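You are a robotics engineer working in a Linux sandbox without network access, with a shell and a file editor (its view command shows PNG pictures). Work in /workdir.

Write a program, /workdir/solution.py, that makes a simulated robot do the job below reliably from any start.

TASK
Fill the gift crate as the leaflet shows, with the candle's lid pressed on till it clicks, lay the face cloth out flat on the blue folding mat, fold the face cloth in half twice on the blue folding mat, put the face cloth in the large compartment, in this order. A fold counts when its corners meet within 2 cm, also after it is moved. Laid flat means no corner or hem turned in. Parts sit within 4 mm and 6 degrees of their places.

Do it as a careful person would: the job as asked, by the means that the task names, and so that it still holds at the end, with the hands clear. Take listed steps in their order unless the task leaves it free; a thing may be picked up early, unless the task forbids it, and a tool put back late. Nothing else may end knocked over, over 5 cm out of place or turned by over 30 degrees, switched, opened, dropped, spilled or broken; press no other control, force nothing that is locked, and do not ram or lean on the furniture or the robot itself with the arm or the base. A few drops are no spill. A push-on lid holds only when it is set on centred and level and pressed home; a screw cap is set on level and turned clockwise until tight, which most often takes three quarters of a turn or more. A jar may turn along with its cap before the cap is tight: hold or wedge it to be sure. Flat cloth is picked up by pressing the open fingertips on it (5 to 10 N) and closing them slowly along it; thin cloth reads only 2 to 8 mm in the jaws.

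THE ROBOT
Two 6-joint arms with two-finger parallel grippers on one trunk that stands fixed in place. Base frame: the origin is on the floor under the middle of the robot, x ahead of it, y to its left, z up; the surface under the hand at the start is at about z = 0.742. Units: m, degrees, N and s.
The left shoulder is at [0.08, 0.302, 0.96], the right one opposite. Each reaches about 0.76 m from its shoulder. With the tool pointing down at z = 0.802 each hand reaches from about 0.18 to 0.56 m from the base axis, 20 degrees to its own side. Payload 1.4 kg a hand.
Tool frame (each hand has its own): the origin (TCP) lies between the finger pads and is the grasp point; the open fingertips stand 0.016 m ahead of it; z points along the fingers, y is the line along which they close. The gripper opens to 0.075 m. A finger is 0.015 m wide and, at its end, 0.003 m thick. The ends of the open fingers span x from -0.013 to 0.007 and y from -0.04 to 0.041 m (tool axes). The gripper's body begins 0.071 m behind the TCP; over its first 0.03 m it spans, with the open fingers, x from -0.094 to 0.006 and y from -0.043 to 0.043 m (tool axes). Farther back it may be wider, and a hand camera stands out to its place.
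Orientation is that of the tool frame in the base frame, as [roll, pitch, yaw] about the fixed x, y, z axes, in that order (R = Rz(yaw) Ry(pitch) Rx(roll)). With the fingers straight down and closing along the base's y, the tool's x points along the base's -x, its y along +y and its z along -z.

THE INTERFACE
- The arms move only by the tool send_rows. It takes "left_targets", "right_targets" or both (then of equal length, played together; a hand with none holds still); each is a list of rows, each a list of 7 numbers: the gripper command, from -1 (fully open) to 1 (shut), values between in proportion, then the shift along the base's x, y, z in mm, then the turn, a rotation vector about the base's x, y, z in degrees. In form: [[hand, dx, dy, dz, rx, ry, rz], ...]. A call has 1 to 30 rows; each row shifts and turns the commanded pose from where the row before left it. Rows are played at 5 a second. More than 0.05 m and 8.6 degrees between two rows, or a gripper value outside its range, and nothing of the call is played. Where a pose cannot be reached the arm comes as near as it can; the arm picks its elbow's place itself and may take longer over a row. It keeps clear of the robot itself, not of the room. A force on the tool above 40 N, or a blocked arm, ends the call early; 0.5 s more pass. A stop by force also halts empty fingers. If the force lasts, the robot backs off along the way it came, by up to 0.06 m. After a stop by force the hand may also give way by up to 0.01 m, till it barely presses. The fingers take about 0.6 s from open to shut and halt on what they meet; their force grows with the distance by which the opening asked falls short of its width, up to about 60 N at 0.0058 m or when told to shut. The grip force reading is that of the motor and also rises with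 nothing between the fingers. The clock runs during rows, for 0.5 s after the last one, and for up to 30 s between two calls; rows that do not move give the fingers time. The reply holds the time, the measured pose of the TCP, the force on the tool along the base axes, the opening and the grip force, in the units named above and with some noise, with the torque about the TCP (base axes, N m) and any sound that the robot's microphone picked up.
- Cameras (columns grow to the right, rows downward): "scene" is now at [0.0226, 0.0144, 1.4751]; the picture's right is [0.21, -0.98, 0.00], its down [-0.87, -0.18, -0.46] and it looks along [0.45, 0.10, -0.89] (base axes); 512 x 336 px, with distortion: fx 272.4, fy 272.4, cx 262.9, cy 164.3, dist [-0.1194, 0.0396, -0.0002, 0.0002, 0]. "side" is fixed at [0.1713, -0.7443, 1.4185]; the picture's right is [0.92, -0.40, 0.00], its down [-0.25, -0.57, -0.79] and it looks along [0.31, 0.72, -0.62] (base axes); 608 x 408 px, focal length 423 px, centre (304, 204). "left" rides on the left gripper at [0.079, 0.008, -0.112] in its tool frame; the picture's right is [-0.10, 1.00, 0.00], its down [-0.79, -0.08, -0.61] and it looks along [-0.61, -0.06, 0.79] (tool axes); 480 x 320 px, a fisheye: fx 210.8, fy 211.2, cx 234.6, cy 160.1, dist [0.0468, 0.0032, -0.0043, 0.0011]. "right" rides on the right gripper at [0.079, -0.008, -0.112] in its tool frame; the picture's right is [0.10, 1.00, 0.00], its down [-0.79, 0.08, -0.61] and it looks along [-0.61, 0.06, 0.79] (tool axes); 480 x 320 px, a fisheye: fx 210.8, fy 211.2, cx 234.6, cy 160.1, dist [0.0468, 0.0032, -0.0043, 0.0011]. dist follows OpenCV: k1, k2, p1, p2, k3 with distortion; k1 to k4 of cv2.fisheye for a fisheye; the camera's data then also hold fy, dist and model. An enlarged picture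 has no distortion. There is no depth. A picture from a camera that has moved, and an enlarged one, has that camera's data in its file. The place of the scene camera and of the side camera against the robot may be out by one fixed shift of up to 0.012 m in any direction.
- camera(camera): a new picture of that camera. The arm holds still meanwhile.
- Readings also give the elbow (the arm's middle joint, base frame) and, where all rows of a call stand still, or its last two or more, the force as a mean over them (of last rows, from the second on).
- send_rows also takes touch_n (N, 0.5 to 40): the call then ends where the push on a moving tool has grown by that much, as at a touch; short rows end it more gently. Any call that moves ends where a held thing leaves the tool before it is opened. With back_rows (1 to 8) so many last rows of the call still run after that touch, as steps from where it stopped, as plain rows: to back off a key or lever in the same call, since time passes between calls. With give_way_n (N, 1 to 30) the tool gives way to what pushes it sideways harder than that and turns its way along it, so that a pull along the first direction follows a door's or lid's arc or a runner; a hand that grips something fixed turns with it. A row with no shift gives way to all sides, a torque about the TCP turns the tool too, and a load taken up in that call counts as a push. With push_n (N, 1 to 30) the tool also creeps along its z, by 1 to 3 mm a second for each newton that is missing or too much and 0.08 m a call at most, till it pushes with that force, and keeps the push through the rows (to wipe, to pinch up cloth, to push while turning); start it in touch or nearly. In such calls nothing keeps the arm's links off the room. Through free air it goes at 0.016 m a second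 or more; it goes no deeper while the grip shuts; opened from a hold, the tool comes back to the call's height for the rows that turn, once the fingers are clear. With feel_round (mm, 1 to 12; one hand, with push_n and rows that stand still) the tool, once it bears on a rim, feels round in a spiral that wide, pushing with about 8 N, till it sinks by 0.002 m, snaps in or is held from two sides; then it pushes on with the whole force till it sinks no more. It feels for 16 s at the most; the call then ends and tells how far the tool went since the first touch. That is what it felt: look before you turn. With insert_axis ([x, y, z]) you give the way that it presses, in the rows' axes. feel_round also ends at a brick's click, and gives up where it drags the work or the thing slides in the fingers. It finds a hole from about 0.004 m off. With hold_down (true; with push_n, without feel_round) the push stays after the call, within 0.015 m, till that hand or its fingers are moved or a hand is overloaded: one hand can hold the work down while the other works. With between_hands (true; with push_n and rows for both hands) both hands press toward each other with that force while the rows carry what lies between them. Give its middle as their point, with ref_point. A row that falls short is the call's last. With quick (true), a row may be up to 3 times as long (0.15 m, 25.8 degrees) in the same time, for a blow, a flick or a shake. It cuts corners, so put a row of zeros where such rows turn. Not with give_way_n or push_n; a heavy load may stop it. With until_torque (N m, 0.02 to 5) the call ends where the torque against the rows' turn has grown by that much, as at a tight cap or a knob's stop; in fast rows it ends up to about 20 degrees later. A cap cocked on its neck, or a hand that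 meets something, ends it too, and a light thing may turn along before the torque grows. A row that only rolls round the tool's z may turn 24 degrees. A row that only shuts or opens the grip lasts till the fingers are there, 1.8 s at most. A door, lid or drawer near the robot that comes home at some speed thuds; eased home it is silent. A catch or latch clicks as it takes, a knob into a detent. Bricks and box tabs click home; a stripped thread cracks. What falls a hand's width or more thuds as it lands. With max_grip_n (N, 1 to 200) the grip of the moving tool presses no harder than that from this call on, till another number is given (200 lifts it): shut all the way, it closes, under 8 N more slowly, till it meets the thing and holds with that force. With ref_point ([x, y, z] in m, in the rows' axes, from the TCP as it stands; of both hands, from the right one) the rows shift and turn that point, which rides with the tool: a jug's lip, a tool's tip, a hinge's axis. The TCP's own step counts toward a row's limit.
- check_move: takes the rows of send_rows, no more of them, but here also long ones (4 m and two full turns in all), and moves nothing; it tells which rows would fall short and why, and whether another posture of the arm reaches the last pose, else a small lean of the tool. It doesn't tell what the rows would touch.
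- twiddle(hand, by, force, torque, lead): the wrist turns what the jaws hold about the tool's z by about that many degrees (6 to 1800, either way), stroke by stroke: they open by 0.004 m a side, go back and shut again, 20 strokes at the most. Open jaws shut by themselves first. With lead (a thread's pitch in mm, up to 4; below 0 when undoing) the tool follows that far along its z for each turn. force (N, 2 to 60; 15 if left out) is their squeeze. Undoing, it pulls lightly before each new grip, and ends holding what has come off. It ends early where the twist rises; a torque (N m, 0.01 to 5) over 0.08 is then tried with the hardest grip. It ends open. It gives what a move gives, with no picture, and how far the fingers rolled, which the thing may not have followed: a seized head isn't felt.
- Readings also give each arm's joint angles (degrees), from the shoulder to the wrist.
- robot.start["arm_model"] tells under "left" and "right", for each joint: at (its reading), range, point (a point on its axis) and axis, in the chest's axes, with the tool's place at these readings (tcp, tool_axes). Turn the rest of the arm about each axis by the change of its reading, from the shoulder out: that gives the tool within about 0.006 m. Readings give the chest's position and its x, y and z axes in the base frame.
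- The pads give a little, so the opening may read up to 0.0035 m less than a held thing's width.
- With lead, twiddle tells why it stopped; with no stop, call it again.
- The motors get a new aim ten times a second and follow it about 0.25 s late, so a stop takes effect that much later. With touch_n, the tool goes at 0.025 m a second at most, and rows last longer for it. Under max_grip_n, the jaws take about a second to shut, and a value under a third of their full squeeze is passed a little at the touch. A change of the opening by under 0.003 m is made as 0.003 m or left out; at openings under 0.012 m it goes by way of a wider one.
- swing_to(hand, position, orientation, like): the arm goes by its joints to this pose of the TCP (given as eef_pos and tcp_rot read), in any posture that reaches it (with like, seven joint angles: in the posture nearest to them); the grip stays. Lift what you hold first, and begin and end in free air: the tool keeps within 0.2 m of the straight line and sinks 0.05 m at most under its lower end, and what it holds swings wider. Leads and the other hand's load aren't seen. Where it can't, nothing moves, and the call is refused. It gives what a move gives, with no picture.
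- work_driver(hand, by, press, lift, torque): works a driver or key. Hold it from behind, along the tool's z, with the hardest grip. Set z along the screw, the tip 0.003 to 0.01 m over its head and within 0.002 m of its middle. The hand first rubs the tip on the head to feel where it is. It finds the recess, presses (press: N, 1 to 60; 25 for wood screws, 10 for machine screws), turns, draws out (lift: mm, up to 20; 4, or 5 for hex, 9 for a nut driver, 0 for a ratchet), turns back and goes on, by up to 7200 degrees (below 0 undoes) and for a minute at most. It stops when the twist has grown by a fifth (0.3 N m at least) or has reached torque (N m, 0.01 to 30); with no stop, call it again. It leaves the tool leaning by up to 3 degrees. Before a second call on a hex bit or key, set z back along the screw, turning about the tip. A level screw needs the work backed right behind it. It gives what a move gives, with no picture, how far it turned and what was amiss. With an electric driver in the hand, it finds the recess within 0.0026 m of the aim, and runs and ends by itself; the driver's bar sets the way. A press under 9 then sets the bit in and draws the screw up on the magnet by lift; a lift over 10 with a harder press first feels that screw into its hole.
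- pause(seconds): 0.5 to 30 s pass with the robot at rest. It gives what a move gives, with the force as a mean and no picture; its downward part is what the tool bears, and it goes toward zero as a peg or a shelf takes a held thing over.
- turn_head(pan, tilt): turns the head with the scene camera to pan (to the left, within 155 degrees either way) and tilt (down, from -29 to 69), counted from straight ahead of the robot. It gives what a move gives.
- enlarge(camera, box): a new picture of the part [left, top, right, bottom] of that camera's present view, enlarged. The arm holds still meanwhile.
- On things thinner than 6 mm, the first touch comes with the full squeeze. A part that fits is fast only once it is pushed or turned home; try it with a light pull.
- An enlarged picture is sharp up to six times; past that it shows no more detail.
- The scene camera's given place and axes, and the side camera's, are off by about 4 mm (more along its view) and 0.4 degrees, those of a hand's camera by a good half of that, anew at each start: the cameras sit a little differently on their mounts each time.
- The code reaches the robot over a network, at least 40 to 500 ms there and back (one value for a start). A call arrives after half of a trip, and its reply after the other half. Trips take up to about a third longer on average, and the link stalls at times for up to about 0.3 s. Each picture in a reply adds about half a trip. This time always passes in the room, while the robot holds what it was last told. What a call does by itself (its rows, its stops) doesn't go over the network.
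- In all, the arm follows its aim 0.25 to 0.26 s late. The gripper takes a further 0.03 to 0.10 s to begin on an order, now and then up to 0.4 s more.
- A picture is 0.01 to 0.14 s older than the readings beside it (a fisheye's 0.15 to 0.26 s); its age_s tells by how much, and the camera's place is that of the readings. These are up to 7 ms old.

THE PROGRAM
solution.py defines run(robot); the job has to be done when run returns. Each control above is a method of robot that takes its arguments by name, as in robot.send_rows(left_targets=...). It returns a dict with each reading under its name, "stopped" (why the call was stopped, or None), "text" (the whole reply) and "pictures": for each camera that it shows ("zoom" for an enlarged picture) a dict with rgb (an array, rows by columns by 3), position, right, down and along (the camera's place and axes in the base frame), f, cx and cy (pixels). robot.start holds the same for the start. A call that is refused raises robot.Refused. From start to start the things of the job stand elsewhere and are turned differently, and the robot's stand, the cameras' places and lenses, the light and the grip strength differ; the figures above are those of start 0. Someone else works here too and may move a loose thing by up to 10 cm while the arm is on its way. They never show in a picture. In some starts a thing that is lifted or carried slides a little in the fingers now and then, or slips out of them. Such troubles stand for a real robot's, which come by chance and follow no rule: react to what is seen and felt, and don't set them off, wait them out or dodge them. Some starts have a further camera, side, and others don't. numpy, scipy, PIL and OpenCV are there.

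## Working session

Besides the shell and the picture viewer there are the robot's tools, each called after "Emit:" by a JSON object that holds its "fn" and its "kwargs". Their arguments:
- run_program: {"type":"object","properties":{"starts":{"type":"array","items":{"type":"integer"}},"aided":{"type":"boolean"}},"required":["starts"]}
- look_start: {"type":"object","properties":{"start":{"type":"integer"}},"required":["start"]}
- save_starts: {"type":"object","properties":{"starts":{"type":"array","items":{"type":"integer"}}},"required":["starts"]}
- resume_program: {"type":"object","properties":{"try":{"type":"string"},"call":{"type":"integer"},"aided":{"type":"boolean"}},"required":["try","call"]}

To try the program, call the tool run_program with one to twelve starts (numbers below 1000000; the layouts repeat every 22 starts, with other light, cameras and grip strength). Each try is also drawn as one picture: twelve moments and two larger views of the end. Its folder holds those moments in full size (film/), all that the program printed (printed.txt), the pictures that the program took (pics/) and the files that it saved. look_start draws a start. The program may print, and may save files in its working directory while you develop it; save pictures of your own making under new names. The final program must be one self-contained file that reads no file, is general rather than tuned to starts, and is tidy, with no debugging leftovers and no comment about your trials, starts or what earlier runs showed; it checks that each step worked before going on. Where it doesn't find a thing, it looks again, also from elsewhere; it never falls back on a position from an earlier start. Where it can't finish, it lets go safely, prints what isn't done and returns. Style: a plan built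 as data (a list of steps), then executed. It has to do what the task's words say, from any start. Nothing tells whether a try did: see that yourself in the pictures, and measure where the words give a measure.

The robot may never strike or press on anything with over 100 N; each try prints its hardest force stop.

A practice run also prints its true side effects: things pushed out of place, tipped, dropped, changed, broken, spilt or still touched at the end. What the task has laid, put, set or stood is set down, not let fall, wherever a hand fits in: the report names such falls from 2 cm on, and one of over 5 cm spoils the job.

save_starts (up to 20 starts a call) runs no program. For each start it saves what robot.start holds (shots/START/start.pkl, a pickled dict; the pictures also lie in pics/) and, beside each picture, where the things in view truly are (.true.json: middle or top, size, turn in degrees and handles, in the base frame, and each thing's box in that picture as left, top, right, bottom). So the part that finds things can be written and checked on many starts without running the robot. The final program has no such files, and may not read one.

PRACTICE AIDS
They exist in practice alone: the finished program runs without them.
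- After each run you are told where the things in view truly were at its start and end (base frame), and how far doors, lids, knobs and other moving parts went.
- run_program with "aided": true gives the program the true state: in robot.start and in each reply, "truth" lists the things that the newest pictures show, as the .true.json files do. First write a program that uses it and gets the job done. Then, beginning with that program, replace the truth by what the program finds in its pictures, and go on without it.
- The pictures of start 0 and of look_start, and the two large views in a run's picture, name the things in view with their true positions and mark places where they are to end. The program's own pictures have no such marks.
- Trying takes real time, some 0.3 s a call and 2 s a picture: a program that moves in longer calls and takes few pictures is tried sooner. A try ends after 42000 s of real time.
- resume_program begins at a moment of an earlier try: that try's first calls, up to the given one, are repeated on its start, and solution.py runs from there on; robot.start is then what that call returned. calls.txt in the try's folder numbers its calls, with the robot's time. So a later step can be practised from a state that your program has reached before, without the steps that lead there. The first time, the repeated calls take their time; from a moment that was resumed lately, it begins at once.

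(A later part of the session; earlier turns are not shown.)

```bash
cd /workdir; cat src/b_view.py src/c_parts.py
```

```text
# ---------------------------------------------------------------- pictures

TABLE_Z = 0.740
MAT_Z = 0.742
MAT_HALF = np.array([0.165, 0.170])
GRID_PITCH = 0.05
TABLE_GREEN = np.array([0.83, 1.0, 0.87])

# hue and its tolerance in degrees, least and greatest saturation, least brightness
COLOURS = {
    "mat": (214, 14, 0.30, 0.80, 0.15),
    "table": (130, 45, 0.06, 0.33, 0.22),
    "cloth": (341, 14, 0.17, 0.75, 0.18),
    "wood": (33, 12, 0.20, 0.75, 0.20),
    "cork": (27, 11, 0.36, 0.80, 0.12),
    "white": (0, 181, -1.0, 0.20, 0.30),
    "blue": (214, 14, 0.52, 1.00, 0.25),
    "green": (121, 20, 0.32, 0.90, 0.18),
    "orange": (22, 10, 0.58, 1.00, 0.25),
    "purple": (268, 20, 0.27, 0.90, 0.15),
    "gold": (52, 16, 0.40, 1.00, 0.15),
}


def square(size):
    return np.ones((size, size), np.uint8)


def grow(mask, size):
    return cv2.dilate(mask.astype(np.uint8), square(size)) > 0


def shrink(mask, size):
    return cv2.erode(mask.astype(np.uint8), square(size)) > 0


def largest_blob(mask):
    count, labels, stats, _ = cv2.connectedComponentsWithStats(mask.astype(np.uint8))
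    return labels == 1 + np.argmax(stats[1:, 4]) if count > 1 else mask > 0


def pixels_of(mask):
    return np.argwhere(mask)[:, ::-1].astype(float)


def thin_out(rows, count):
    return rows[np.random.default_rng(0).permutation(len(rows))[:count]]


class View:
    """A picture with its lens and the pose of its camera (x right, y down, z ahead)."""

    def __init__(self, picture, gains=1.0):
        self.rgb = picture["rgb"].astype(np.float32) / 255
        self.size = np.array(self.rgb.shape[1::-1])
        self.focal = np.array([picture["f"], picture.get("fy", picture["f"])])
        self.centre = np.array([picture["cx"], picture["cy"]]) - 0.5
        self.lens, self.dist = picture.get("model"), picture.get("dist")
        self.reported = Pose(picture["position"],
                             orthonormal(np.c_[picture["right"], picture["down"], picture["along"]]))
        self.pose = self.reported
        self.tint(gains)

    def tint(self, gains):
        self.rgb = self.rgb * np.float32(gains)
        self.smooth = cv2.GaussianBlur(self.rgb, (0, 0), 0.9)
        self.hsv = cv2.cvtColor(self.smooth, cv2.COLOR_RGB2HSV)
        self.gradients = [cv2.Sobel(self.smooth, -1, dx, 1 - dx, scale=1 / 8) for dx in (1, 0)]
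        self.grain = max(0.008, 3 * np.median(norm(self.gradients[0][::4, ::4])))
        dark = (self.hsv[..., 2] < 0.27) & (self.hsv[..., 1] * self.hsv[..., 2] < 0.05)
        self.fingers = grow(shrink(dark, 5), 11)

    def _stretch(self, r):
        k, s = self.dist, r * r
        if self.lens == "fisheye":
            return 1 + s * (k[0] + s * (k[1] + s * (k[2] + s * k[3])))
        return 1 + s * (k[0] + s * k[1]) if self.lens == "radial" else np.ones_like(r)

    def image_of(self, local):
        """Pixels of points given in the camera's axes."""
        across = norm(local[..., :2])[..., None] + 1e-12
        ahead = local[..., 2:]
        r = np.arctan2(across, ahead) if self.lens == "fisheye" else across / np.maximum(ahead, 1e-3)
        return local[..., :2] / across * r * self._stretch(r) * self.focal + self.centre

    def project(self, points):
        return self.image_of(self.pose.local(points))

    def local_rays(self, pixels):
        flat = (np.asarray(pixels, float) - self.centre) / self.focal
        seen = r = norm(flat)[..., None] + 1e-12
        for _ in range(8 if self.lens else 0):
            r = seen / self._stretch(r)
        angle = r if self.lens == "fisheye" else np.arctan(r)
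        return np.concatenate([flat / seen * np.sin(angle), np.cos(angle)], -1)

    def on_plane(self, pixels, z):
        return meet_plane(self.pose, self.local_rays(pixels), z)

    def contains(self, pixels, border=0):
        return ((pixels >= border) & (pixels <= self.size - 1 - border)).all(-1)

    def lookup(self, image, pixels):
        """The nearest pixel's value, and zero outside the picture."""
        at = np.clip(np.rint(pixels), 0, self.size - 1).astype(int)
        return image[at[..., 1], at[..., 0]] * self.contains(pixels)

    def white_balance(self, table_points):
        """Gains that turn the commonest colour at these points into the table's green."""
        pixels = self.project(table_points)
        at = np.rint(pixels[self.contains(pixels)]).astype(int)
        colours = self.smooth[at[:, 1], at[:, 0]]
        logs = np.log(TABLE_GREEN / colours[colours.min(1) > 0.2])
        logs -= logs.mean(1, keepdims=True)
        alike = max(cKDTree(logs).query_ball_point(logs, 0.03), key=len)
        return np.exp(np.median(logs[alike], 0))

    def mask(self, colour):
        hue, tolerance, least, most, darkest = COLOURS[colour]
        h, s, v = cv2.split(self.hsv)
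        return (np.abs(wrap(h - hue)) < tolerance) & (s > least) & (s <= most) & (v > darkest)


def meet_plane(camera, local_rays, z):
    rays = local_rays @ camera.R.T
    return camera.p + rays * ((z - camera.p[2]) / np.minimum(rays[..., 2:], -0.03))


def solve(residuals, scale, start=None, spread=1.0, rounds=8, usual=0.0):
    """Least squares that discounts residuals beyond `spread`; a parameter `scale` off `usual` costs one unit."""
    scale = np.asarray(scale, float)
    eye = np.eye(len(scale))
    x = np.zeros(len(scale)) if start is None else (start - usual) / scale
    for _ in range(rounds):
        now = residuals(usual + x * scale)
        slope = np.stack([residuals(usual + (x + 1e-5 * e) * scale) - now for e in eye], 1) / 1e-5
        weighted = slope.T / (1 + (now / spread) ** 2) * (np.abs(slope).max(1) < 1e4)
        step = np.linalg.solve(weighted @ slope + eye, -weighted @ now - x)
        x = x + step
        if np.abs(step).max() < 2e-3:
            break
    return usual + x * scale


# ---------------------------------------------------------------- the mat

def mat_features(view):
    """Pixels on the mat's grid lines, just inside its border, and on the table just outside it."""
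    region = largest_blob(grow(shrink(grow(view.mask("mat"), 9), 17), 9))
    outside = shrink(view.mask("table"), 5) & grow(region, 25)
    down, right = np.gradient(cv2.GaussianBlur(view.rgb[..., 0], (0, 0), 1.3))
    mixed, across = np.gradient(right)
    along = np.gradient(down, axis=0)
    curve = (across + along) / 2 - np.hypot((across - along) / 2, mixed)
    ridge = (curve < -0.009) & shrink(region, 5)
    angle = 0.5 * np.arctan2(2 * mixed[ridge], (across - along)[ridge]) + np.pi / 2
    normal = np.c_[np.cos(angle), np.sin(angle)]
    step = -normal * ((np.c_[right[ridge], down[ridge]] * normal).sum(1) / curve[ridge])[:, None]
    lines = (pixels_of(ridge) + step)[np.abs(step).max(1) < 0.55]
    return lines, pixels_of(region & ~shrink(region, 17)), pixels_of(outside)


def locate_camera(view, mat, shift=0.01, turn=5.0):
    """The camera's pose from its picture of the mat, or None; view.pose is off by about shift and turn."""
    lines, inside, outside = (view.local_rays(thin_out(pixels, count))
                              for pixels, count in zip(mat_features(view), (900, 150, 150)))
    if len(lines) < 250:
        return None
    guess, scale = mat.inv() @ view.pose, np.repeat([shift, np.radians(turn)], 3)

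    def landing(twist, rays):
        camera = guess.nudged(twist)
        points = meet_plane(camera, rays, 0.0)
        return points[:, :2], view.focal[0] / norm(points - camera.p)

    def off_grid(twist, rays):
        points, pixels_per_metre = landing(twist, rays)
        off = points - np.clip(np.rint(points / GRID_PITCH), -3, 3) * GRID_PITCH
        return np.where(np.abs(off[:, 0]) < np.abs(off[:, 1]), off[:, 0], off[:, 1]) * pixels_per_metre

    def off_border(twist):
        points, pixels_per_metre = landing(twist, np.r_[inside, outside])
        beyond = (np.abs(points) - MAT_HALF).max(1) * pixels_per_metre
        return np.r_[np.maximum(beyond[:len(inside)], 0), np.minimum(beyond[len(inside):], 0)]

    def off_both(twist):
        return np.r_[off_grid(twist, lines[:250]), off_border(twist)]

    best, least = None, np.inf
    for freedom in (0.1, 0.01, 0.5):
        twist = solve(off_border, scale * freedom, spread=6.0)
        twist = solve(off_both, scale * 0.2, twist, spread=3.0)
        twist = solve(lambda x: off_grid(x, lines), scale * 3, twist, spread=0.4)
        misfit = np.minimum(np.abs(off_both(twist)), 2).mean()
        if np.median(np.abs(off_grid(twist, lines))) < 0.25 and misfit < least - 0.01:
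            best, least = twist, misfit
        if least < 0.25:
            break
    return None if best is None or np.abs(best / scale).max() > 3.5 else mat @ guess.nudged(best)


def rough_mat(view):
    """Where the mat lies by the outline of its blue, or None."""
    pixels = pixels_of(view.mask("mat"))
    points = view.on_plane(pixels, MAT_Z)
    near = np.zeros(view.rgb.shape[:2], bool)
    near[tuple(pixels[(points[:, 0] < 0.85) & (np.abs(points[:, 1]) < 0.7)].T[::-1].astype(int))] = True
    region = largest_blob(grow(shrink(grow(near, 5), 17), 13))
    if region.sum() < 1500:
        return None
    centre, size, yaw = cv2.minAreaRect(view.on_plane(pixels_of(region), MAT_Z)[:, :2].astype(np.float32))
    return level(at_height(centre, MAT_Z), wrap(yaw, 90)) if 0.29 < min(size) and max(size) < 0.38 else None


# ---------------------------------------------------------------- the table from above

CELL = 0.002
CHART = np.stack(np.meshgrid(np.arange(0.1, 1.0, CELL), np.arange(-0.7, 0.7, CELL), 0, indexing="ij"), -1)[:, :, 0]


def chart_of(view, mask, z):
    """The mask as it lies on the level z, seen from above."""
    return view.lookup(mask, view.project(CHART + z * UP))


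def leaflet_foot(view, mat):
    """The middle of the lower edge of the leaflet that stands behind the mat, with x pointing away; or None."""
    offset = CHART - mat.p
    behind = (offset[..., 0] > MAT_HALF[0]) & (offset[..., 0] < 0.44) & (np.abs(offset[..., 1]) < 0.4)
    paper = chart_of(view, view.mask("white") & ~view.mask("table"), TABLE_Z) & behind
    points = CHART[largest_blob(shrink(paper, 3))]
    if len(points) < 2000:
        return None
    hull = cv2.approxPolyDP(cv2.convexHull(points[:, :2].astype(np.float32)), 0.006, True)[:, 0]
    first, last = max(zip(hull, np.roll(hull, 1, 0)), key=lambda ends: ends[1][1] - ends[0][1])
    return level(at_height((first + last) / 2, TABLE_Z), bearing(last - first) - 90)


# ---------------------------------------------------------------- the parts

@dataclass
class Solid:
    """A box or an upright cylinder in its part's frame."""
    centre: np.ndarray
    half: np.ndarray
    round: bool

    def distance(self, points):
        off = np.abs(points - self.centre)
        off = np.stack([norm(off[..., :2]), off[..., 2]], -1) - self.half[1:] if self.round else off - self.half
        return norm(np.maximum(off, 0)) + np.minimum(off.max(-1), 0)

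    def blocks(self, points, ends):
        """Whether the lines from the points to their ends pass through it."""
        start, step, half = points - self.centre, ends - points + 1e-12, self.half - 0.0004
        enter, leave = np.sort([(-half - start) / step, (half - start) / step], 0)
        if self.round:
            speed = norm(step[:, :2])
            nearest = -dot(start[:, :2], step[:, :2]) / speed ** 2
            miss = norm(start[:, :2] + nearest[:, None] * step[:, :2])
            within = np.sqrt(np.maximum(half[0] ** 2 - miss ** 2, 0)) / speed
            enter[:, 0], leave[:, 0] = nearest - within, nearest + within
        return np.maximum(enter.max(1), 0) < np.minimum(leave.min(1), 1)

    def rim(self, end, spacing, ease=0.0):
        """Points round its top (end = 1) or bottom (end = -1), each with the edge's direction."""
        if self.round:
            angle = np.linspace(0, 2 * np.pi, int(2 * np.pi * self.half[0] / spacing) + 4, endpoint=False)
            out = np.c_[np.cos(angle), np.sin(angle), 0 * angle]
            return np.c_[self.centre + (out + end * UP) * (self.half - ease), np.cross(UP, out)]
        return np.concatenate([self.line((sign * out + end * UP) * self.half, along, spacing)
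                               for out, along in ((EX, EY), (EY, EX)) for sign in (-1, 1)])

    def line(self, middle, along, spacing):
        count = int(2 * (self.half @ along) / spacing) + 3
        shares = (np.arange(count)[:, None] + 0.5) * 2 / count - 1
        return np.c_[self.centre + middle + shares * along * self.half, np.tile(along, (count, 1))]

    def sides(self, eye, spacing):
        """Points on its upright edges, or on the outline of its round wall as the eye sees it."""
        if self.round:
            toward = at_height(eye - self.centre, 0)
            angle = np.degrees(np.arccos(min(self.half[0] / norm(toward), 1)))
            middles = [direction(bearing(toward) + sign * angle) for sign in (-1, 1)]
        else:
            middles = [a * EX + b * EY for a in (-1, 1) for b in (-1, 1)]
        return np.concatenate([self.line(middle * self.half, UP, spacing) for middle in middles])


def box(x, y, z, is_round=False):
    """A solid from its spans in millimetres; a single number is a half width."""
    low, high = np.transpose([span if np.ndim(span) else (-span, span) for span in (x, y, z)]) / 1000
    return Solid((low + high) / 2, np.abs(high - low) / 2, is_round)


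def cylinder(radius, z, x=0.0):
    return box((x - radius, x + radius), radius, z, True)


@dataclass(eq=False)
class Part:
    """A rigid thing. Its frame stands at the middle of its foot.

    `drawn` are the solids whose edges show in pictures, `rims` those of which only the top edge shows.
    """
    name: str
    colour: str
    solids: list
    drawn: list = None
    rims: list = ()
    holes: list = ()
    pose: Pose = None
    seated: bool = False

    def __post_init__(self):
        self.drawn = self.drawn or self.solids
        self.round = self.solids[0].round
        self.half = np.max([solid.centre + solid.half for solid in self.solids], 0) * (1, 1, 0.5)
        self.height = 2 * self.half[2]
        self.middle = UP * self.half[2]
        self.hull = np.concatenate([solid.rim(end, 0.008) for solid in self.drawn for end in (-1, 1)])[:, :3]

    def distance(self, points):
        local = self.pose.local(points)
        return np.max([np.min([solid.distance(local) for solid in self.solids], 0)]
                      + [-hole.distance(local) for hole in self.holes], 0)

    def blocks(self, pose, points, ends):
        points, ends = pose.local(points), pose.local(ends)
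        return np.any([solid.blocks(points, ends) for solid in self.solids], 0)

    def edges(self, pose, eye, others=()):
        """Points on the edges that the eye sees, and their directions."""
        spacing = norm(self.half) / 30
        ease = 0.0003 * self.round
        outline = np.concatenate([solid.rim(end, spacing, ease) for solid in self.drawn for end in (-1, 1)]
                                 + [solid.sides(pose.local(eye), spacing) for solid in self.drawn])
        if self.round:
            points = pose(outline[:, :3])
            outline = outline[~self.blocks(pose, points, 2 * points - eye)]
        edges = np.concatenate([outline] + [solid.rim(1, spacing) for solid in self.rims])
        points = pose(edges[:, :3])
        hidden = self.blocks(pose, points, eye)
        for other in others:
            hidden |= other.blocks(other.pose, points, eye)
        return points[~hidden], edges[~hidden, 3:] @ pose.R.T


HOLDER_FLOOR = 0.005

# for each item: its hole's place along the insert, and the hole's radius, in millimetres
HOLES = {"shower gel": (-74.2, 14.8), "lotion": (-38.6, 14.8), "lip balm": (-8.0, 9.8),
         "bath salts": (25.6, 17.8), "candle": (69.2, 19.8)}


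def make_parts():
    bottle = [cylinder(14, (0, 60)), cylinder(9.3, (68, 82))]
    shoulder = [cylinder(13.9, (50, 64)), cylinder(11.5, (60, 69))]
    candle = [cylinder(19, (0, 36))]
    walls = [solid for s in (-1, 1) for solid in (
        box((s * 131, s * 137), 102, (0, 46)), box(137, (s * 96, s * 102), (0, 46)),
        box((58.5, 62.5), (s * 91, s * 97), (0, 46)), box((69.5, 73.5), (s * 91, s * 97), (0, 46)))]
    return {part.name: part for part in (
        Part("crate", "wood", walls + [box(137, 102, (0, 5))], [box(137, 102, (0, 46))], [box(131, 96, (5, 46))]),
        Part("divider", "white", [box(95, 3, (0, 52))]),
        Part("insert", "cork", [box(94.5, 26, (0, 26))],
             rims=[cylinder(radius, (6, 26), x) for x, radius in HOLES.values()],
             holes=[cylinder(radius, (6, 60), x) for x, radius in HOLES.values()]),
        Part("shower gel", "blue", bottle + shoulder, bottle),
        Part("lotion", "green", bottle + shoulder, bottle),
        Part("lip balm", "orange", [cylinder(9, (0, 68))]),
        Part("bath salts", "purple", [cylinder(17, (0, 62))]),
        Part("candle", "gold", candle + [cylinder(17.6, (30, 44))], candle, [cylinder(16.4, (40, 44))]),
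        Part("lid", "gold", [cylinder(19.6, (0, 12.7))]))}


# ---------------------------------------------------------------- finding parts in pictures

@dataclass
class Sighting:
    """A fitted pose, its covariance, and the share of the part's visible edges that bear it out."""
    pose: Pose
    doubt: np.ndarray
    quality: float


def doubt(across, height, lean, yaw):
    """Covariance of a shift in millimetres and a turn in degrees about a part's middle, in the room's axes."""
    return np.diag(np.r_[np.array([across, across, height]) / 1000, np.radians([lean, lean, yaw])] ** 2 + 1e-12)


def displaced(part, pose, twist):
    middle, turn = pose(part.middle), rotation(twist[3:])
    return Pose(turn @ (pose.p - middle) + middle + twist[:3], turn @ pose.R)


def edge_profiles(view, part, pose, others, spread):
    """Searches across each visible edge of the part.

    Gives how a twist moves the edges, in pixels, and for every offset searched the way to the nearest edge seen.
    """
    points, along = part.edges(pose, view.pose.p, others)
    pixels = view.project(points)
    keep = view.contains(pixels, 4) & ~view.lookup(view.fingers, pixels)
    points, along, pixels = points[keep], along[keep], pixels[keep]
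    if len(points) < 20:
        return None, None
    tangent = unit(view.project(points + 1e-4 * along) - pixels)
    normal = tangent[:, ::-1] * (1, -1)
    per_shift = np.stack([dot(view.project(points + 1e-5 * e) - pixels, normal) / 1e-5 for e in np.eye(3)], 1)
    slope = np.c_[per_shift, np.cross(points - pose(part.middle), per_shift)]
    reach = int(min(3 * norm(slope @ spread).max(), 90)) + 5
    offsets = np.arange(-reach - 1, reach + 2)
    grid = (pixels[:, None] + offsets[:, None] * normal[:, None]).astype(np.float32)
    right, down = (cv2.remap(image, grid[..., 0], grid[..., 1], cv2.INTER_LINEAR) for image in view.gradients)
    strength, sideways = (norm(right * d[:, :1, None] + down * d[:, 1:, None]) for d in (normal, tangent))
    before, here, after = strength[:, :-2], strength[:, 1:-1], strength[:, 2:]
    peak = ((here > before) & (here >= after) & (here > view.grain) & (here > 2 * sideways[:, 1:-1])
            & (here > 0.45 * ndimage.maximum_filter1d(here, 9)))
    places = offsets[1:-1] + (after - before) / (2 * np.maximum(2 * here - before - after, 1e-9))
    below = np.maximum.accumulate(np.where(peak, places, -1e3), 1) - offsets[1:-1]
    above = np.minimum.accumulate(np.where(peak, places, 1e3)[:, ::-1], 1)[:, ::-1] - offsets[1:-1]
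    return slope, np.where(np.abs(below) < np.abs(above), below, above)


def best_twist(slope, gaps, spread):
    """Random search, coarse to fine, for the twist that brings most edges onto edges in the picture."""
    random = np.random.default_rng(0)
    rows = thin_out(np.arange(len(gaps)), 140)
    moves, reach, misses = (slope @ spread)[rows], gaps.shape[1] // 2, np.abs(gaps)
    best = np.zeros((1, 6))
    for size in (1.2, 0.5, 0.25, 0.12, 0.06):
        tries = np.r_[best, best[random.integers(len(best), size=900)] + size * random.normal(size=(900, 6))]
        at = np.clip(np.rint(tries @ moves.T).astype(int) + reach, 0, 2 * reach)
        tolerance = max(1.5, size * reach / 7)
        cost = np.minimum(misses[rows, at] / tolerance, 1).mean(1) + 0.004 * dot(tries, tries)
        best = tries[np.argsort(cost)[:15]]
    return spread @ best[0]


def track(view, part, guess, uncertainty, others=()):
    """Fits the part's edges to the picture, starting from a guess with that covariance."""
    spread, twist = np.linalg.cholesky(uncertainty), np.zeros(6)
    others = [other for other in others if other is not part and other.pose is not None]
    for share, tolerance in ((1, 0), (0.3, 0), (0, 3.0), (0, 2.0), (0, 1.5), (0, 1.5)):
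        slope, gaps = edge_profiles(view, part, displaced(part, guess, twist), others, spread * share)
        if slope is None:
            return Sighting(guess, uncertainty, 0.0)
        if share:
            twist = twist + best_twist(slope, gaps, spread * share)
            continue
        gap = gaps[:, gaps.shape[1] // 2]
        blur = np.maximum(1, 0.00025 * norm(slope[:, :3]))
        weighted = slope.T * np.maximum(1 - (gap / (1.5 * tolerance * blur)) ** 2, 0) ** 2 / (1.5 * blur) ** 2
        prior = np.linalg.inv(uncertainty)
        covariance = np.linalg.inv(weighted @ slope + prior)
        twist = twist + covariance @ (weighted @ gap - prior @ twist)
    return Sighting(displaced(part, guess, twist), covariance, (np.abs(gap) < 1.3 * blur).sum() / (len(gap) + 10))


# colours that may be mistaken for one another
LOOKALIKES = {"cork": ("wood",), "orange": ("wood", "cork"), "gold": ("wood", "cork", "gold"), "white": ("wood", "white")}


def silhouette(view, points):
    mask = np.zeros(view.rgb.shape[:2], np.uint8)
    return cv2.fillConvexPoly(mask, cv2.convexHull(np.rint(view.project(points)).astype(np.int32)), 1) > 0


def resting_poses(part, fallen):
    """The ways in which the part may rest on the table, with its middle over the origin."""
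    if fallen:
        turns = [about(UP, yaw) @ about(EY, 90) for yaw in range(0, 360, 15)]
        return [Pose(UP * (TABLE_Z + part.half[0]) - turn @ part.middle, turn) for turn in turns]
    yaws = {"crate": range(-30, 31, 5), "divider": range(-90, 90, 6), "insert": range(-180, 180, 9)}
    return [level(UP * (TABLE_Z + HOLDER_FLOOR * (part.name == "divider")), yaw) for yaw in yaws.get(part.name, [0])]


def rough_poses(view, part, others, fallen):
    """Poses at which the part's outline fits a patch of its colour, best first."""
    mask = view.mask(part.colour) & ~view.mask("table")
    for other in others:
        if other is not part and other.pose is not None and other.colour in LOOKALIKES.get(part.colour, ()):
            mask &= ~silhouette(view, other.pose(other.hull))
    count, labels, stats, centres = cv2.connectedComponentsWithStats(grow(mask, 5).astype(np.uint8))
    found = []
    for blob in 1 + np.argsort(-stats[1:, 4])[:12]:
        for rest in resting_poses(part, fallen):
            middle = rest(part.middle)
            spot = view.on_plane(centres[blob], middle[2])
            outline = view.project(rest(part.hull) + spot - middle) - centres[blob]
            outline = cv2.convexHull(np.rint(outline).astype(np.int32))
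            area, size = cv2.contourArea(outline), np.abs(outline).max() + 6
            if norm(spot[:2]) > 1.05 or area < 12 or stats[blob, 4] < 0.15 * area:
                break
            inside = cv2.fillConvexPoly(np.zeros((2 * size + 1,) * 2, np.uint8), outline + size, 1) > 0
            ring = grow(inside, 11) & ~inside
            kernel = (inside / inside.sum() - ring / ring.sum()).astype(np.float32)
            left, top, width, height = stats[blob, :4]
            window = np.pad(mask, size)[top:top + height + 2 * size, left:left + width + 2 * size]
            _, score, _, at = cv2.minMaxLoc(cv2.matchTemplate(window.astype(np.float32), kernel, cv2.TM_CCORR))
            if score > 0.2:
                found.append((score, rest.shifted(view.on_plane(np.add(at, (left, top)), middle[2]) - middle)))
    poses = []
    for _, pose in sorted(found, key=lambda item: -item[0]):
        if all(norm(pose.p - other.p) > 0.02 or pose.angle_to(other) > 20 for other in poses):
            poses.append(pose)
    return poses[:4]


def spot(view, part, others, fallen=False):
    """The best sighting of the part anywhere in the picture, or None."""
    uncertainty = doubt(6, 1, 0, 0 if part.round and not fallen else 5)
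    sightings = [track(view, part, pose, uncertainty, others) for pose in rough_poses(view, part, others, fallen)]
    return max(sightings, key=lambda sighting: sighting.quality, default=None)
```

```bash
cd /workdir; cat src/e_plan.py src/f_bench.py
```

```text
# ---------------------------------------------------------------- planning

TIP = np.array([0.003, 0.0, 0.0145])

# sections of a finger in the tool's axes, in millimetres: z, front x, back x, thickness
FINGER = ((14.5, 6, -3, 2.5), (9, 7, -8.5, 4), (4, 7, -13, 5), (-3, 7, -20, 6), (-11, 7, -27, 8),
          (-20, 9, -36, 11), (-30, 11, -46, 17), (-40, 14, -60, 24), (-55, 18, -88, 31))


def hand_balls(hand):
    """Balls that cover the shut hand: their centres, their radii, and how they move as the jaws open."""
    balls = [(x, side * thick / 2, z, thick / 2, side / 2) for z, front, back, thick in FINGER
             for x in np.linspace(back + thick / 2.5, front - thick / 2.5, 5) for side in (-1, 1)]
    balls += [(-44 + 40 * np.cos(angle), 38 * np.sin(angle), -81, 10, 0) for angle in np.arange(14) * np.pi / 7]
    balls += [(-44, 0, z, 34, 0) for z in (-105, -145, -185)] + [(x, 0, -126, 9, 0) for x in (10, 35, 60)]
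    balls += [(84, y - 8 * SIDE[hand], -124, 15, 0) for y in (-7, 7)]
    balls = np.array(balls, float)
    centres = balls[:, :3] / 1000
    return centres, balls[:, 3] / 1000 + 0.025 * np.maximum(norm(centres) - 0.03, 0), balls[:, 4:] * EY


HAND_BALLS = {hand: hand_balls(hand) for hand in HANDS}


def gaps_to(things, points, radii):
    """How far each ball is from the nearest of the things, up to 0.03."""
    radii = np.broadcast_to(radii, points.shape[:-1])
    gaps = np.full(radii.shape, 0.03)
    for thing in things:
        near = (np.abs(thing.pose.local(points) - thing.middle) - thing.half).max(-1) < radii + 0.03
        gaps[near] = np.minimum(gaps[near], thing.distance(points[near]) - radii[near])
    return gaps


def hand_clearance(hand, poses, widths, things):
    """For each tool pose, the least gap of the fingers to the things, and of the rest of the hand also to the table."""
    centres, radii, opens = HAND_BALLS[hand]
    points = poses(centres + np.reshape(widths, (-1, 1, 1)) * opens)
    gaps, ends = gaps_to(things, points, radii), centres[:, 2] > -0.025
    return gaps[:, ends].min(1), np.minimum(gaps, points[..., 2] - radii - MAT_Z)[:, ~ends].min(1)


def awkwardness(arm, poses, widths, things, rise):
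    """A cost for each tool pose: infinite where the arm can't hold it and rise from it, or the hand has no room."""
    margin = np.minimum(arm.margin(poses), arm.margin(poses.raised(rise)))
    costs, fine = np.full(len(margin), np.inf), margin > 0.3
    if fine.any():
        poses = poses[fine]
        fingers, body = hand_clearance(arm.hand, poses, np.broadcast_to(widths, fine.shape)[fine], things)
        twist = np.abs(arm.chain.inverse(poses)[0] - arm.chain.limits.mean(1))[:, 4:].sum(1)
        costs[fine] = np.where((fingers > -0.001) & (body > -0.002), 0, np.inf) + 0.25 * twist ** 2 + (
            3 * np.exp(-margin[fine] / 4) + 4 * np.exp(-fingers / 0.002) + 6 * np.exp(-body / 0.006))
    return costs


def fingertips_at(point, heading, tilt, roll=0.0):
    """The tool's pose with the fingertips at the point, set forward so that the pads bear right above it."""
    axes = attitude(heading, tilt, roll)
    return Pose(point + 0.00019 * (tilt - 21) * direction(heading) - axes @ TIP, axes)


@dataclass
class Hold:
    """The tool's pose in a part's frame, the width between the jaws, and how much wider they may open."""
    tool: Pose
    width: float
    spare: float
    cost: float


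def hold_at(point, heading, tilt, width, spare, cost):
    """A hold from lengths in millimetres."""
    return Hold(fingertips_at(np.array(point) / 1000, heading, tilt), width / 1000, spare / 1000,
                cost + ((tilt - 15) / 40) ** 2)


# where round parts may be taken: height of the fingertips, width there, and a cost for a poor grip
GRIPS = {"shower gel": ((70.5, 18.6, 0.6), (46, 28, 0), (36, 28, 0.3)),
         "lotion": ((70.5, 18.6, 0.6), (46, 28, 0), (36, 28, 0.3)),
         "lip balm": ((58, 18, 0.6), (50, 18, 0), (36, 18, 0.3)),
         "bath salts": ((53, 34, 0.8), (47, 34, 0), (34, 34, 0.3)),
         "candle": ((38, 35.2, 3), (28, 38, 0.6), (24, 38, 0)),
         "lid": ((6.5, 39.2, 1.5), (4, 39.2, 0))}

# where shut fingertips take hold of a part to slide it over the table, and how far it may be slid
HOOKS = {"crate": ([(-0.122, 0, 0.030)], 0.036),
         "insert": ([(x / 1000, 0, 0.020) for x, radius in HOLES.values() if radius > 12], 0.12),
         "lid": ([(0, 0, 0.011)], 0.09)}


def holds_of(part):
    """The ways to hold the part, and the turns that leave it looking the same."""
    tilts = range(-10, 71, 5)
    if part.round:
        tilts = range(-60, 91, 10) if part.pose.lean > 45 else tilts
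        holds = [hold_at((0, 0, z), 0, tilt, width, 16, cost) for z, width, cost in GRIPS[part.name] for tilt in tilts]
        return holds, range(0, 360, 10)
    if part.name == "divider":
        return [hold_at((x, 0, 36), 0, tilt, 6, 22, (x / 60) ** 2)
                for x in range(-60, 61, 20) for tilt in range(-40, 51, 10)], (0, 180)
    webs = ((-56.4, 12, 1.5), (-8, 37, 0), (46.4, 11, 1))
    return ([hold_at((x, 0, 16), heading, tilt, width, 10, cost)
             for x, width, cost in webs for heading in (-90, 90) for tilt in range(0, 46, 5)]
            + [hold_at((x, 0, 12), heading, tilt, 52, 18, (x / 70) ** 2)
               for x in range(-75, 76, 25) for heading in (0, 180) for tilt in range(0, 56, 5)]), (0,)


@dataclass
class Carry:
    """One carry of a part: the arm, its hold, the tool's pose in the part's frame, and where the part goes."""
    arm: Arm
    hold: Hold
    grip: Pose
    place: Pose
    final: bool


class Planner:
    """Rates the ways to take and place one part among the other things."""

    def __init__(self, part, arms, things):
        self.part, self.arms, self.things = part, arms, things
        self.holds, turns = holds_of(part)
        self.grips = (stack([level((0, 0, 0), turn) for turn in turns] * len(self.holds))
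                      @ stack([hold.tool for hold in self.holds for _ in turns]))
        self.widths, self.spares, self.costs = np.repeat(
            [(hold.width, hold.spare, hold.cost / 2) for hold in self.holds], len(turns), 0).T

    def rate(self, hand, pose, depth=None):
        """For each hold, the least cost and the grip that has it, with the part at the pose, or so deep in a seat."""
        tools, spare = pose @ self.grips, self.spares if depth is None else 0.004
        costs = self.costs + awkwardness(self.arms[hand], tools, self.widths + spare, self.things, (depth or 0) + 0.015)
        costs[np.abs(tools.R[:, 2, 1]) > 0.12] = np.inf
        costs = costs.reshape(len(self.holds), -1)
        return costs.min(1), self.grips[np.arange(len(costs)) * costs.shape[1] + costs.argmin(1)]

    def cost_to_take(self, pose):
        return min(self.rate(hand, pose)[0].min() for hand in HANDS)

    def carry(self, goal, depth, stages):
        """The first carry on the cheapest way to the goal, or None. The part may be retaken at the stages."""
        poses = [self.part.pose] + stages
        rated = [{hand: self.rate(hand, pose) for hand in HANDS} for pose in poses]
        seat = self.rate("right", goal, depth)
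        best = [(np.inf, None)] * len(poses)
        for i in list(range(len(poses))) * 2 + [0]:
            ends = [(hand, poses[j], rated[j][hand], best[j][0] + 2)
                    for j in range(1, len(poses)) for hand in HANDS if j != i]
            for hand, pose, (costs, grips), onward in [("right", goal, seat, 0.0)] + ends:
                totals = rated[i][hand][0] + costs + onward
                k = totals.argmin()
                if totals[k] < best[i][0]:
                    grip = rated[i][hand][1][k]
                    place = pose @ grips[k] @ grip.inv()
                    best[i] = totals[k], Carry(self.arms[hand], self.holds[k], grip, place, pose is goal)
        return best[0][1]


def trail(part, hook, shift):
    """The poses that the part slides through when its hook is drawn by the shift."""
    pose, inertia = part.pose, (part.half[0] ** 2 + part.half[1] ** 2) / 4
    for _ in range(12):
        lever = at_height(pose(hook) - pose.p, 0)
        turn = np.cross(lever, shift / 12) / (inertia + lever @ lever)
        pose = Pose(pose.p + shift / 12 + lever - rotation(turn) @ lever, rotation(turn) @ pose.R)
        yield pose


def plan_slide(part, arms, things, cost_at):
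    """The arm, first tool pose and shift that slide the part to where cost_at is low; None if nothing is gained."""
    hooks, farthest = HOOKS.get(part.name, ([], 0))
    arm = min(arms.values(), key=lambda arm: norm(part.pose.p - arm.chain.base))
    room = min(0.006, gaps_to(things, part.pose(part.hull), 0).min())
    best, least = None, cost_at(part.pose) - 3
    for hook in hooks if least > 2 else []:
        out = bearing(part.pose(hook) - arm.chain.base)
        tools = stack([fingertips_at(part.pose(hook), out, tilt, roll)
                       for tilt in range(0, 66, 5) for roll in range(-90, 91, 45)])
        first = awkwardness(arm, tools, 0, things, 0.03)
        for way in map(direction, out + np.arange(90, 271, 22.5) if first.min() < np.inf else []):
            for step, pose in enumerate(trail(part, hook, farthest * way), 1):
                if gaps_to(things, pose(part.hull), 0).min() < room:
                    break
                if step % 3 == 0:
                    shift = way * farthest * step / 12
                    costs = first + sum(awkwardness(arm, tools.shifted(shift * s), 0, things, 0) for s in (0.5, 1))
                    total = costs.min() / 6 + step / 12 + cost_at(pose)
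                    if total < least:
                        best, least = (arm, tools[costs.argmin()], shift, pose), total
    return best


def plan_way(arm, target, things):
    """Tool poses, a row apart, of the lowest way to the target that keeps the hand and its load clear."""
    def between(a, b, stride):
        q_a, q_b = arm.joints_for(a)[0], arm.joints_for(b)[0]
        middle = arm.pose_at((q_a + q_b) / 2)
        length = max(max(norm(end.p - middle.p), end.angle_to(middle) / 175) for end in (a, b))
        return [arm.pose_at(q) for q in np.linspace(q_a, q_b, int(2 * length / stride + 1.95))]

    start, width = arm.aim, max(arm.opening, 0.06 * (arm.load is None))
    for lift in np.arange(0, 0.2, 0.015):
        a, b = (end.at_height(max(end.p[2], min(start.p[2], target.p[2]) + lift)) for end in (start, target))
        poses = stack(between(a, b, 0.015))
        gap = np.min(hand_clearance(arm.hand, poses, width, things))
        if arm.load:
            points = poses(arm.held(arm.load.hull))
            gap = min(gap, gaps_to(things, points, 0.004).min(), points[..., 2].min() - MAT_Z)
        if gap > 0.014 and poses.p[:, 2].min() > MAT_Z + 0.025:
            break
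    return [pose for ends in ((start, a), (a, b), (b, target)) for pose in between(*ends, 0.04)[1:]]


# ---------------------------------------------------------------- the workplace

PARKED = {hand: Pose((0.26, 0.50 * SIDE[hand], 0.95), attitude(0, 10)) for hand in HANDS}
HEAD_TILT = 54
SURE, LIKELY = 0.68, 0.5

# hand poses for calibration: offset from the mat's middle (y toward the hand's side), inward heading, tilt
CALIBRATION = (((-0.02, 0.16, 0.14), 40, 10), ((0.06, 0.16, 0.12), 0, 25), ((0.11, 0.16, 0.12), 35, 35),
               ((0.0, 0.15, 0.12), 95, 15), ((-0.07, 0.15, 0.12), 40, 25))


class Bench:
    """Knows what stands where on the table, and takes the hands about among it."""

    def __init__(self, robot):
        self.rig = Rig(robot)
        self.arms = self.rig.arms
        self.parts = make_parts()
        self.fixtures = {"holder": Part("holder", "", [box(45, 25, (0, 17))]),
                         "leaflet": Part("leaflet", "white", [box(3, 205, (0, 290))]),
                         "heap": Part("heap", "cloth", [cylinder(90, (0, 35)), cylinder(60, (0, 55))])}
        self.mat = None

    def things(self, *but):
        return [thing for thing in (*self.parts.values(), *self.fixtures.values())
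                if thing.pose is not None and thing not in but]

    def find_mat(self):
        """Finds the mat and fixes the head camera's seat by its grid. Returns points of bare table."""
        rig = self.rig
        rig.move(PARKED)
        table = CHART[100:350:10, 80:620:10].reshape(-1, 3) + TABLE_Z * UP
        for pan in (0, 15, -15):
            whole = rig.turn_head(pan, HEAD_TILT)
            rig.balance("scene", whole, table)
            rough = rough_mat(whole)
            if rough is None:
                continue
            view = rig.look("scene", rough([(x, y, 0) for x in (-0.18, 0.18) for y in (-0.19, 0.19)]))
            camera = locate_camera(view, rough, 0.015, 1.5)
            if camera is not None:
                seen = view.reported @ camera.inv() @ rough
                self.mat = level(view.on_plane(view.project(seen.p), MAT_Z), seen.yaw)
                rig.head_seat = view.reported.inv() @ self.mat @ rough.inv() @ camera
                self.note_fixtures(rig.place_camera("scene", whole))
                return table[whole.lookup(shrink(whole.mask("table"), 5), whole.project(table))]
        raise Failed("the folding mat is not to be seen")

    def note_fixtures(self, view):
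        foot = leaflet_foot(view, self.mat)
        self.fixtures["leaflet"].pose = foot and foot @ Pose(R=about(EY, 15))
        cloth = CHART[largest_blob(shrink(chart_of(view, view.mask("cloth"), TABLE_Z + 0.02), 5))]
        self.fixtures["heap"].pose = level(at_height(cloth.mean(0), TABLE_Z)) if len(cloth) else None

    def calibrate(self):
        """Ties the head camera and both arms to the mat's grid."""
        table = self.find_mat()
        for index, (offset, heading, tilt) in enumerate(CALIBRATION * 2):
            poses = {}
            for hand, arm in self.arms.items():
                pose = Pose(self.mat(np.multiply(offset, (1, SIDE[hand], 1 + index // 5 * 0.3))),
                            attitude(-heading * SIDE[hand], tilt))
                nearer = stack([pose.shifted(-0.01 * step * EX) for step in range(20)])
                poses[hand] = nearer[np.argmax(arm.margin(nearer) > 5)]
            self.rig.move(poses, rest=2)
            for hand, arm in self.arms.items():
                view = self.rig.look(hand)
                if index == 0:
                    self.rig.balance(hand, view, table)
                camera = locate_camera(view, self.mat)
                if camera is not None:
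                    arm.learn(camera)
            if index >= 4 and all(len(arm.sightings) >= 4 for arm in self.arms.values()):
                return
        raise Failed("the hand cameras can't make out the mat's grid")

    def travel(self, targets, widths=None, rest=0):
        """Takes the hands over everything to their targets; a hand with no target is parked."""
        paths = {}
        for hand, arm in self.arms.items():
            target = targets.get(hand, PARKED[hand])
            arm.lead = np.zeros(6)
            if hand in targets or norm(target.p - arm.aim.p) > 0.01:
                paths[hand] = plan_way(arm, target, self.things(arm.load))
        stopped = paths and self.rig.move(paths, widths=widths, rest=rest)
        if stopped:
            raise Failed(f"a hand was stopped on its way: {stopped}")

    def settle(self, part, pose):
        """Notes the part's pose; what is seated in the crate goes along with the crate."""
        for other in self.parts.values():
            if part.name == "crate" and other.seated:
                other.pose = pose @ part.pose.inv() @ other.pose
        part.pose = pose

    def confirm(self, part, pose, leeway=None):
        """Whether a close look from the head shows the part near the pose; if so, notes where it is."""
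        view = self.rig.look("scene", pose(part.hull), 0.035)
        leeway = doubt(5, 1, 0, 0 if part.round and pose.lean < 45 else 4) if leeway is None else leeway
        sighting = track(view, part, pose, leeway, self.things())
        if sighting.quality > LIKELY:
            self.settle(part, sighting.pose)
        return sighting.quality > LIKELY

    def tiles(self):
        return [self.rig.look("scene", self.mat([(0.12, y + 0.2, 0), (0.12, y - 0.2, 0), (0.36, y, 0.03), (-0.15, y, 0)]))
                for y in (0.38, 0, -0.38)]

    def outlooks(self):
        """Sets of pictures of the table: from the head, from the head turned to each side, and from the hands."""
        self.travel({})
        yield self.tiles()
        for hand, side in SIDE.items():
            self.travel({hand: Pose((0.36, 0.05 * side, 0.95), attitude(0, 20))})
            self.rig.turn_head(35 * side, HEAD_TILT)
            views = [self.rig.look("scene", (x, 0.58 * side, TABLE_Z), 0.16) for x in (0.35, 0.65)]
            self.rig.turn_head(0, HEAD_TILT)
            yield views
        for heading in (-25, 25):
            self.travel({hand: Pose((0.5, 0.3 * side, 0.93), attitude(heading * side, 10)) for hand, side in SIDE.items()})
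            views = [self.rig.look(hand) for hand in HANDS]
            self.travel({})
            yield views

    def find(self, part):
        """Looks for the part where it was, then all over the table, standing or fallen."""
        self.travel({})
        if part.pose is not None and self.confirm(part, part.pose):
            return
        for views in self.outlooks():
            for fallen in (False, True):
                sightings = [spot(view, part, self.things(), fallen) for view in views]
                for sighting in sorted(filter(None, sightings), key=lambda sighting: -sighting.quality):
                    if sighting.quality > LIKELY and self.confirm(part, sighting.pose):
                        return
        raise Failed(f"the {part.name} is not to be seen")

    def survey(self):
        """Brings the poses of the crate and the loose parts up to date, as far as they show from the head."""
        self.travel({})
        views = self.tiles()
        for part in self.parts.values():
            if part.seated:
                continue
            best = max(filter(None, (spot(view, part, self.things()) for view in views)),
                       key=lambda sighting: sighting.quality, default=None)
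            if best and best.quality > SURE:
                self.settle(part, best.pose)
            elif part.pose is None:
                self.find(part)
            if part.name == "divider":
                self.fixtures["holder"].pose = part.pose.at_height(TABLE_Z)
```

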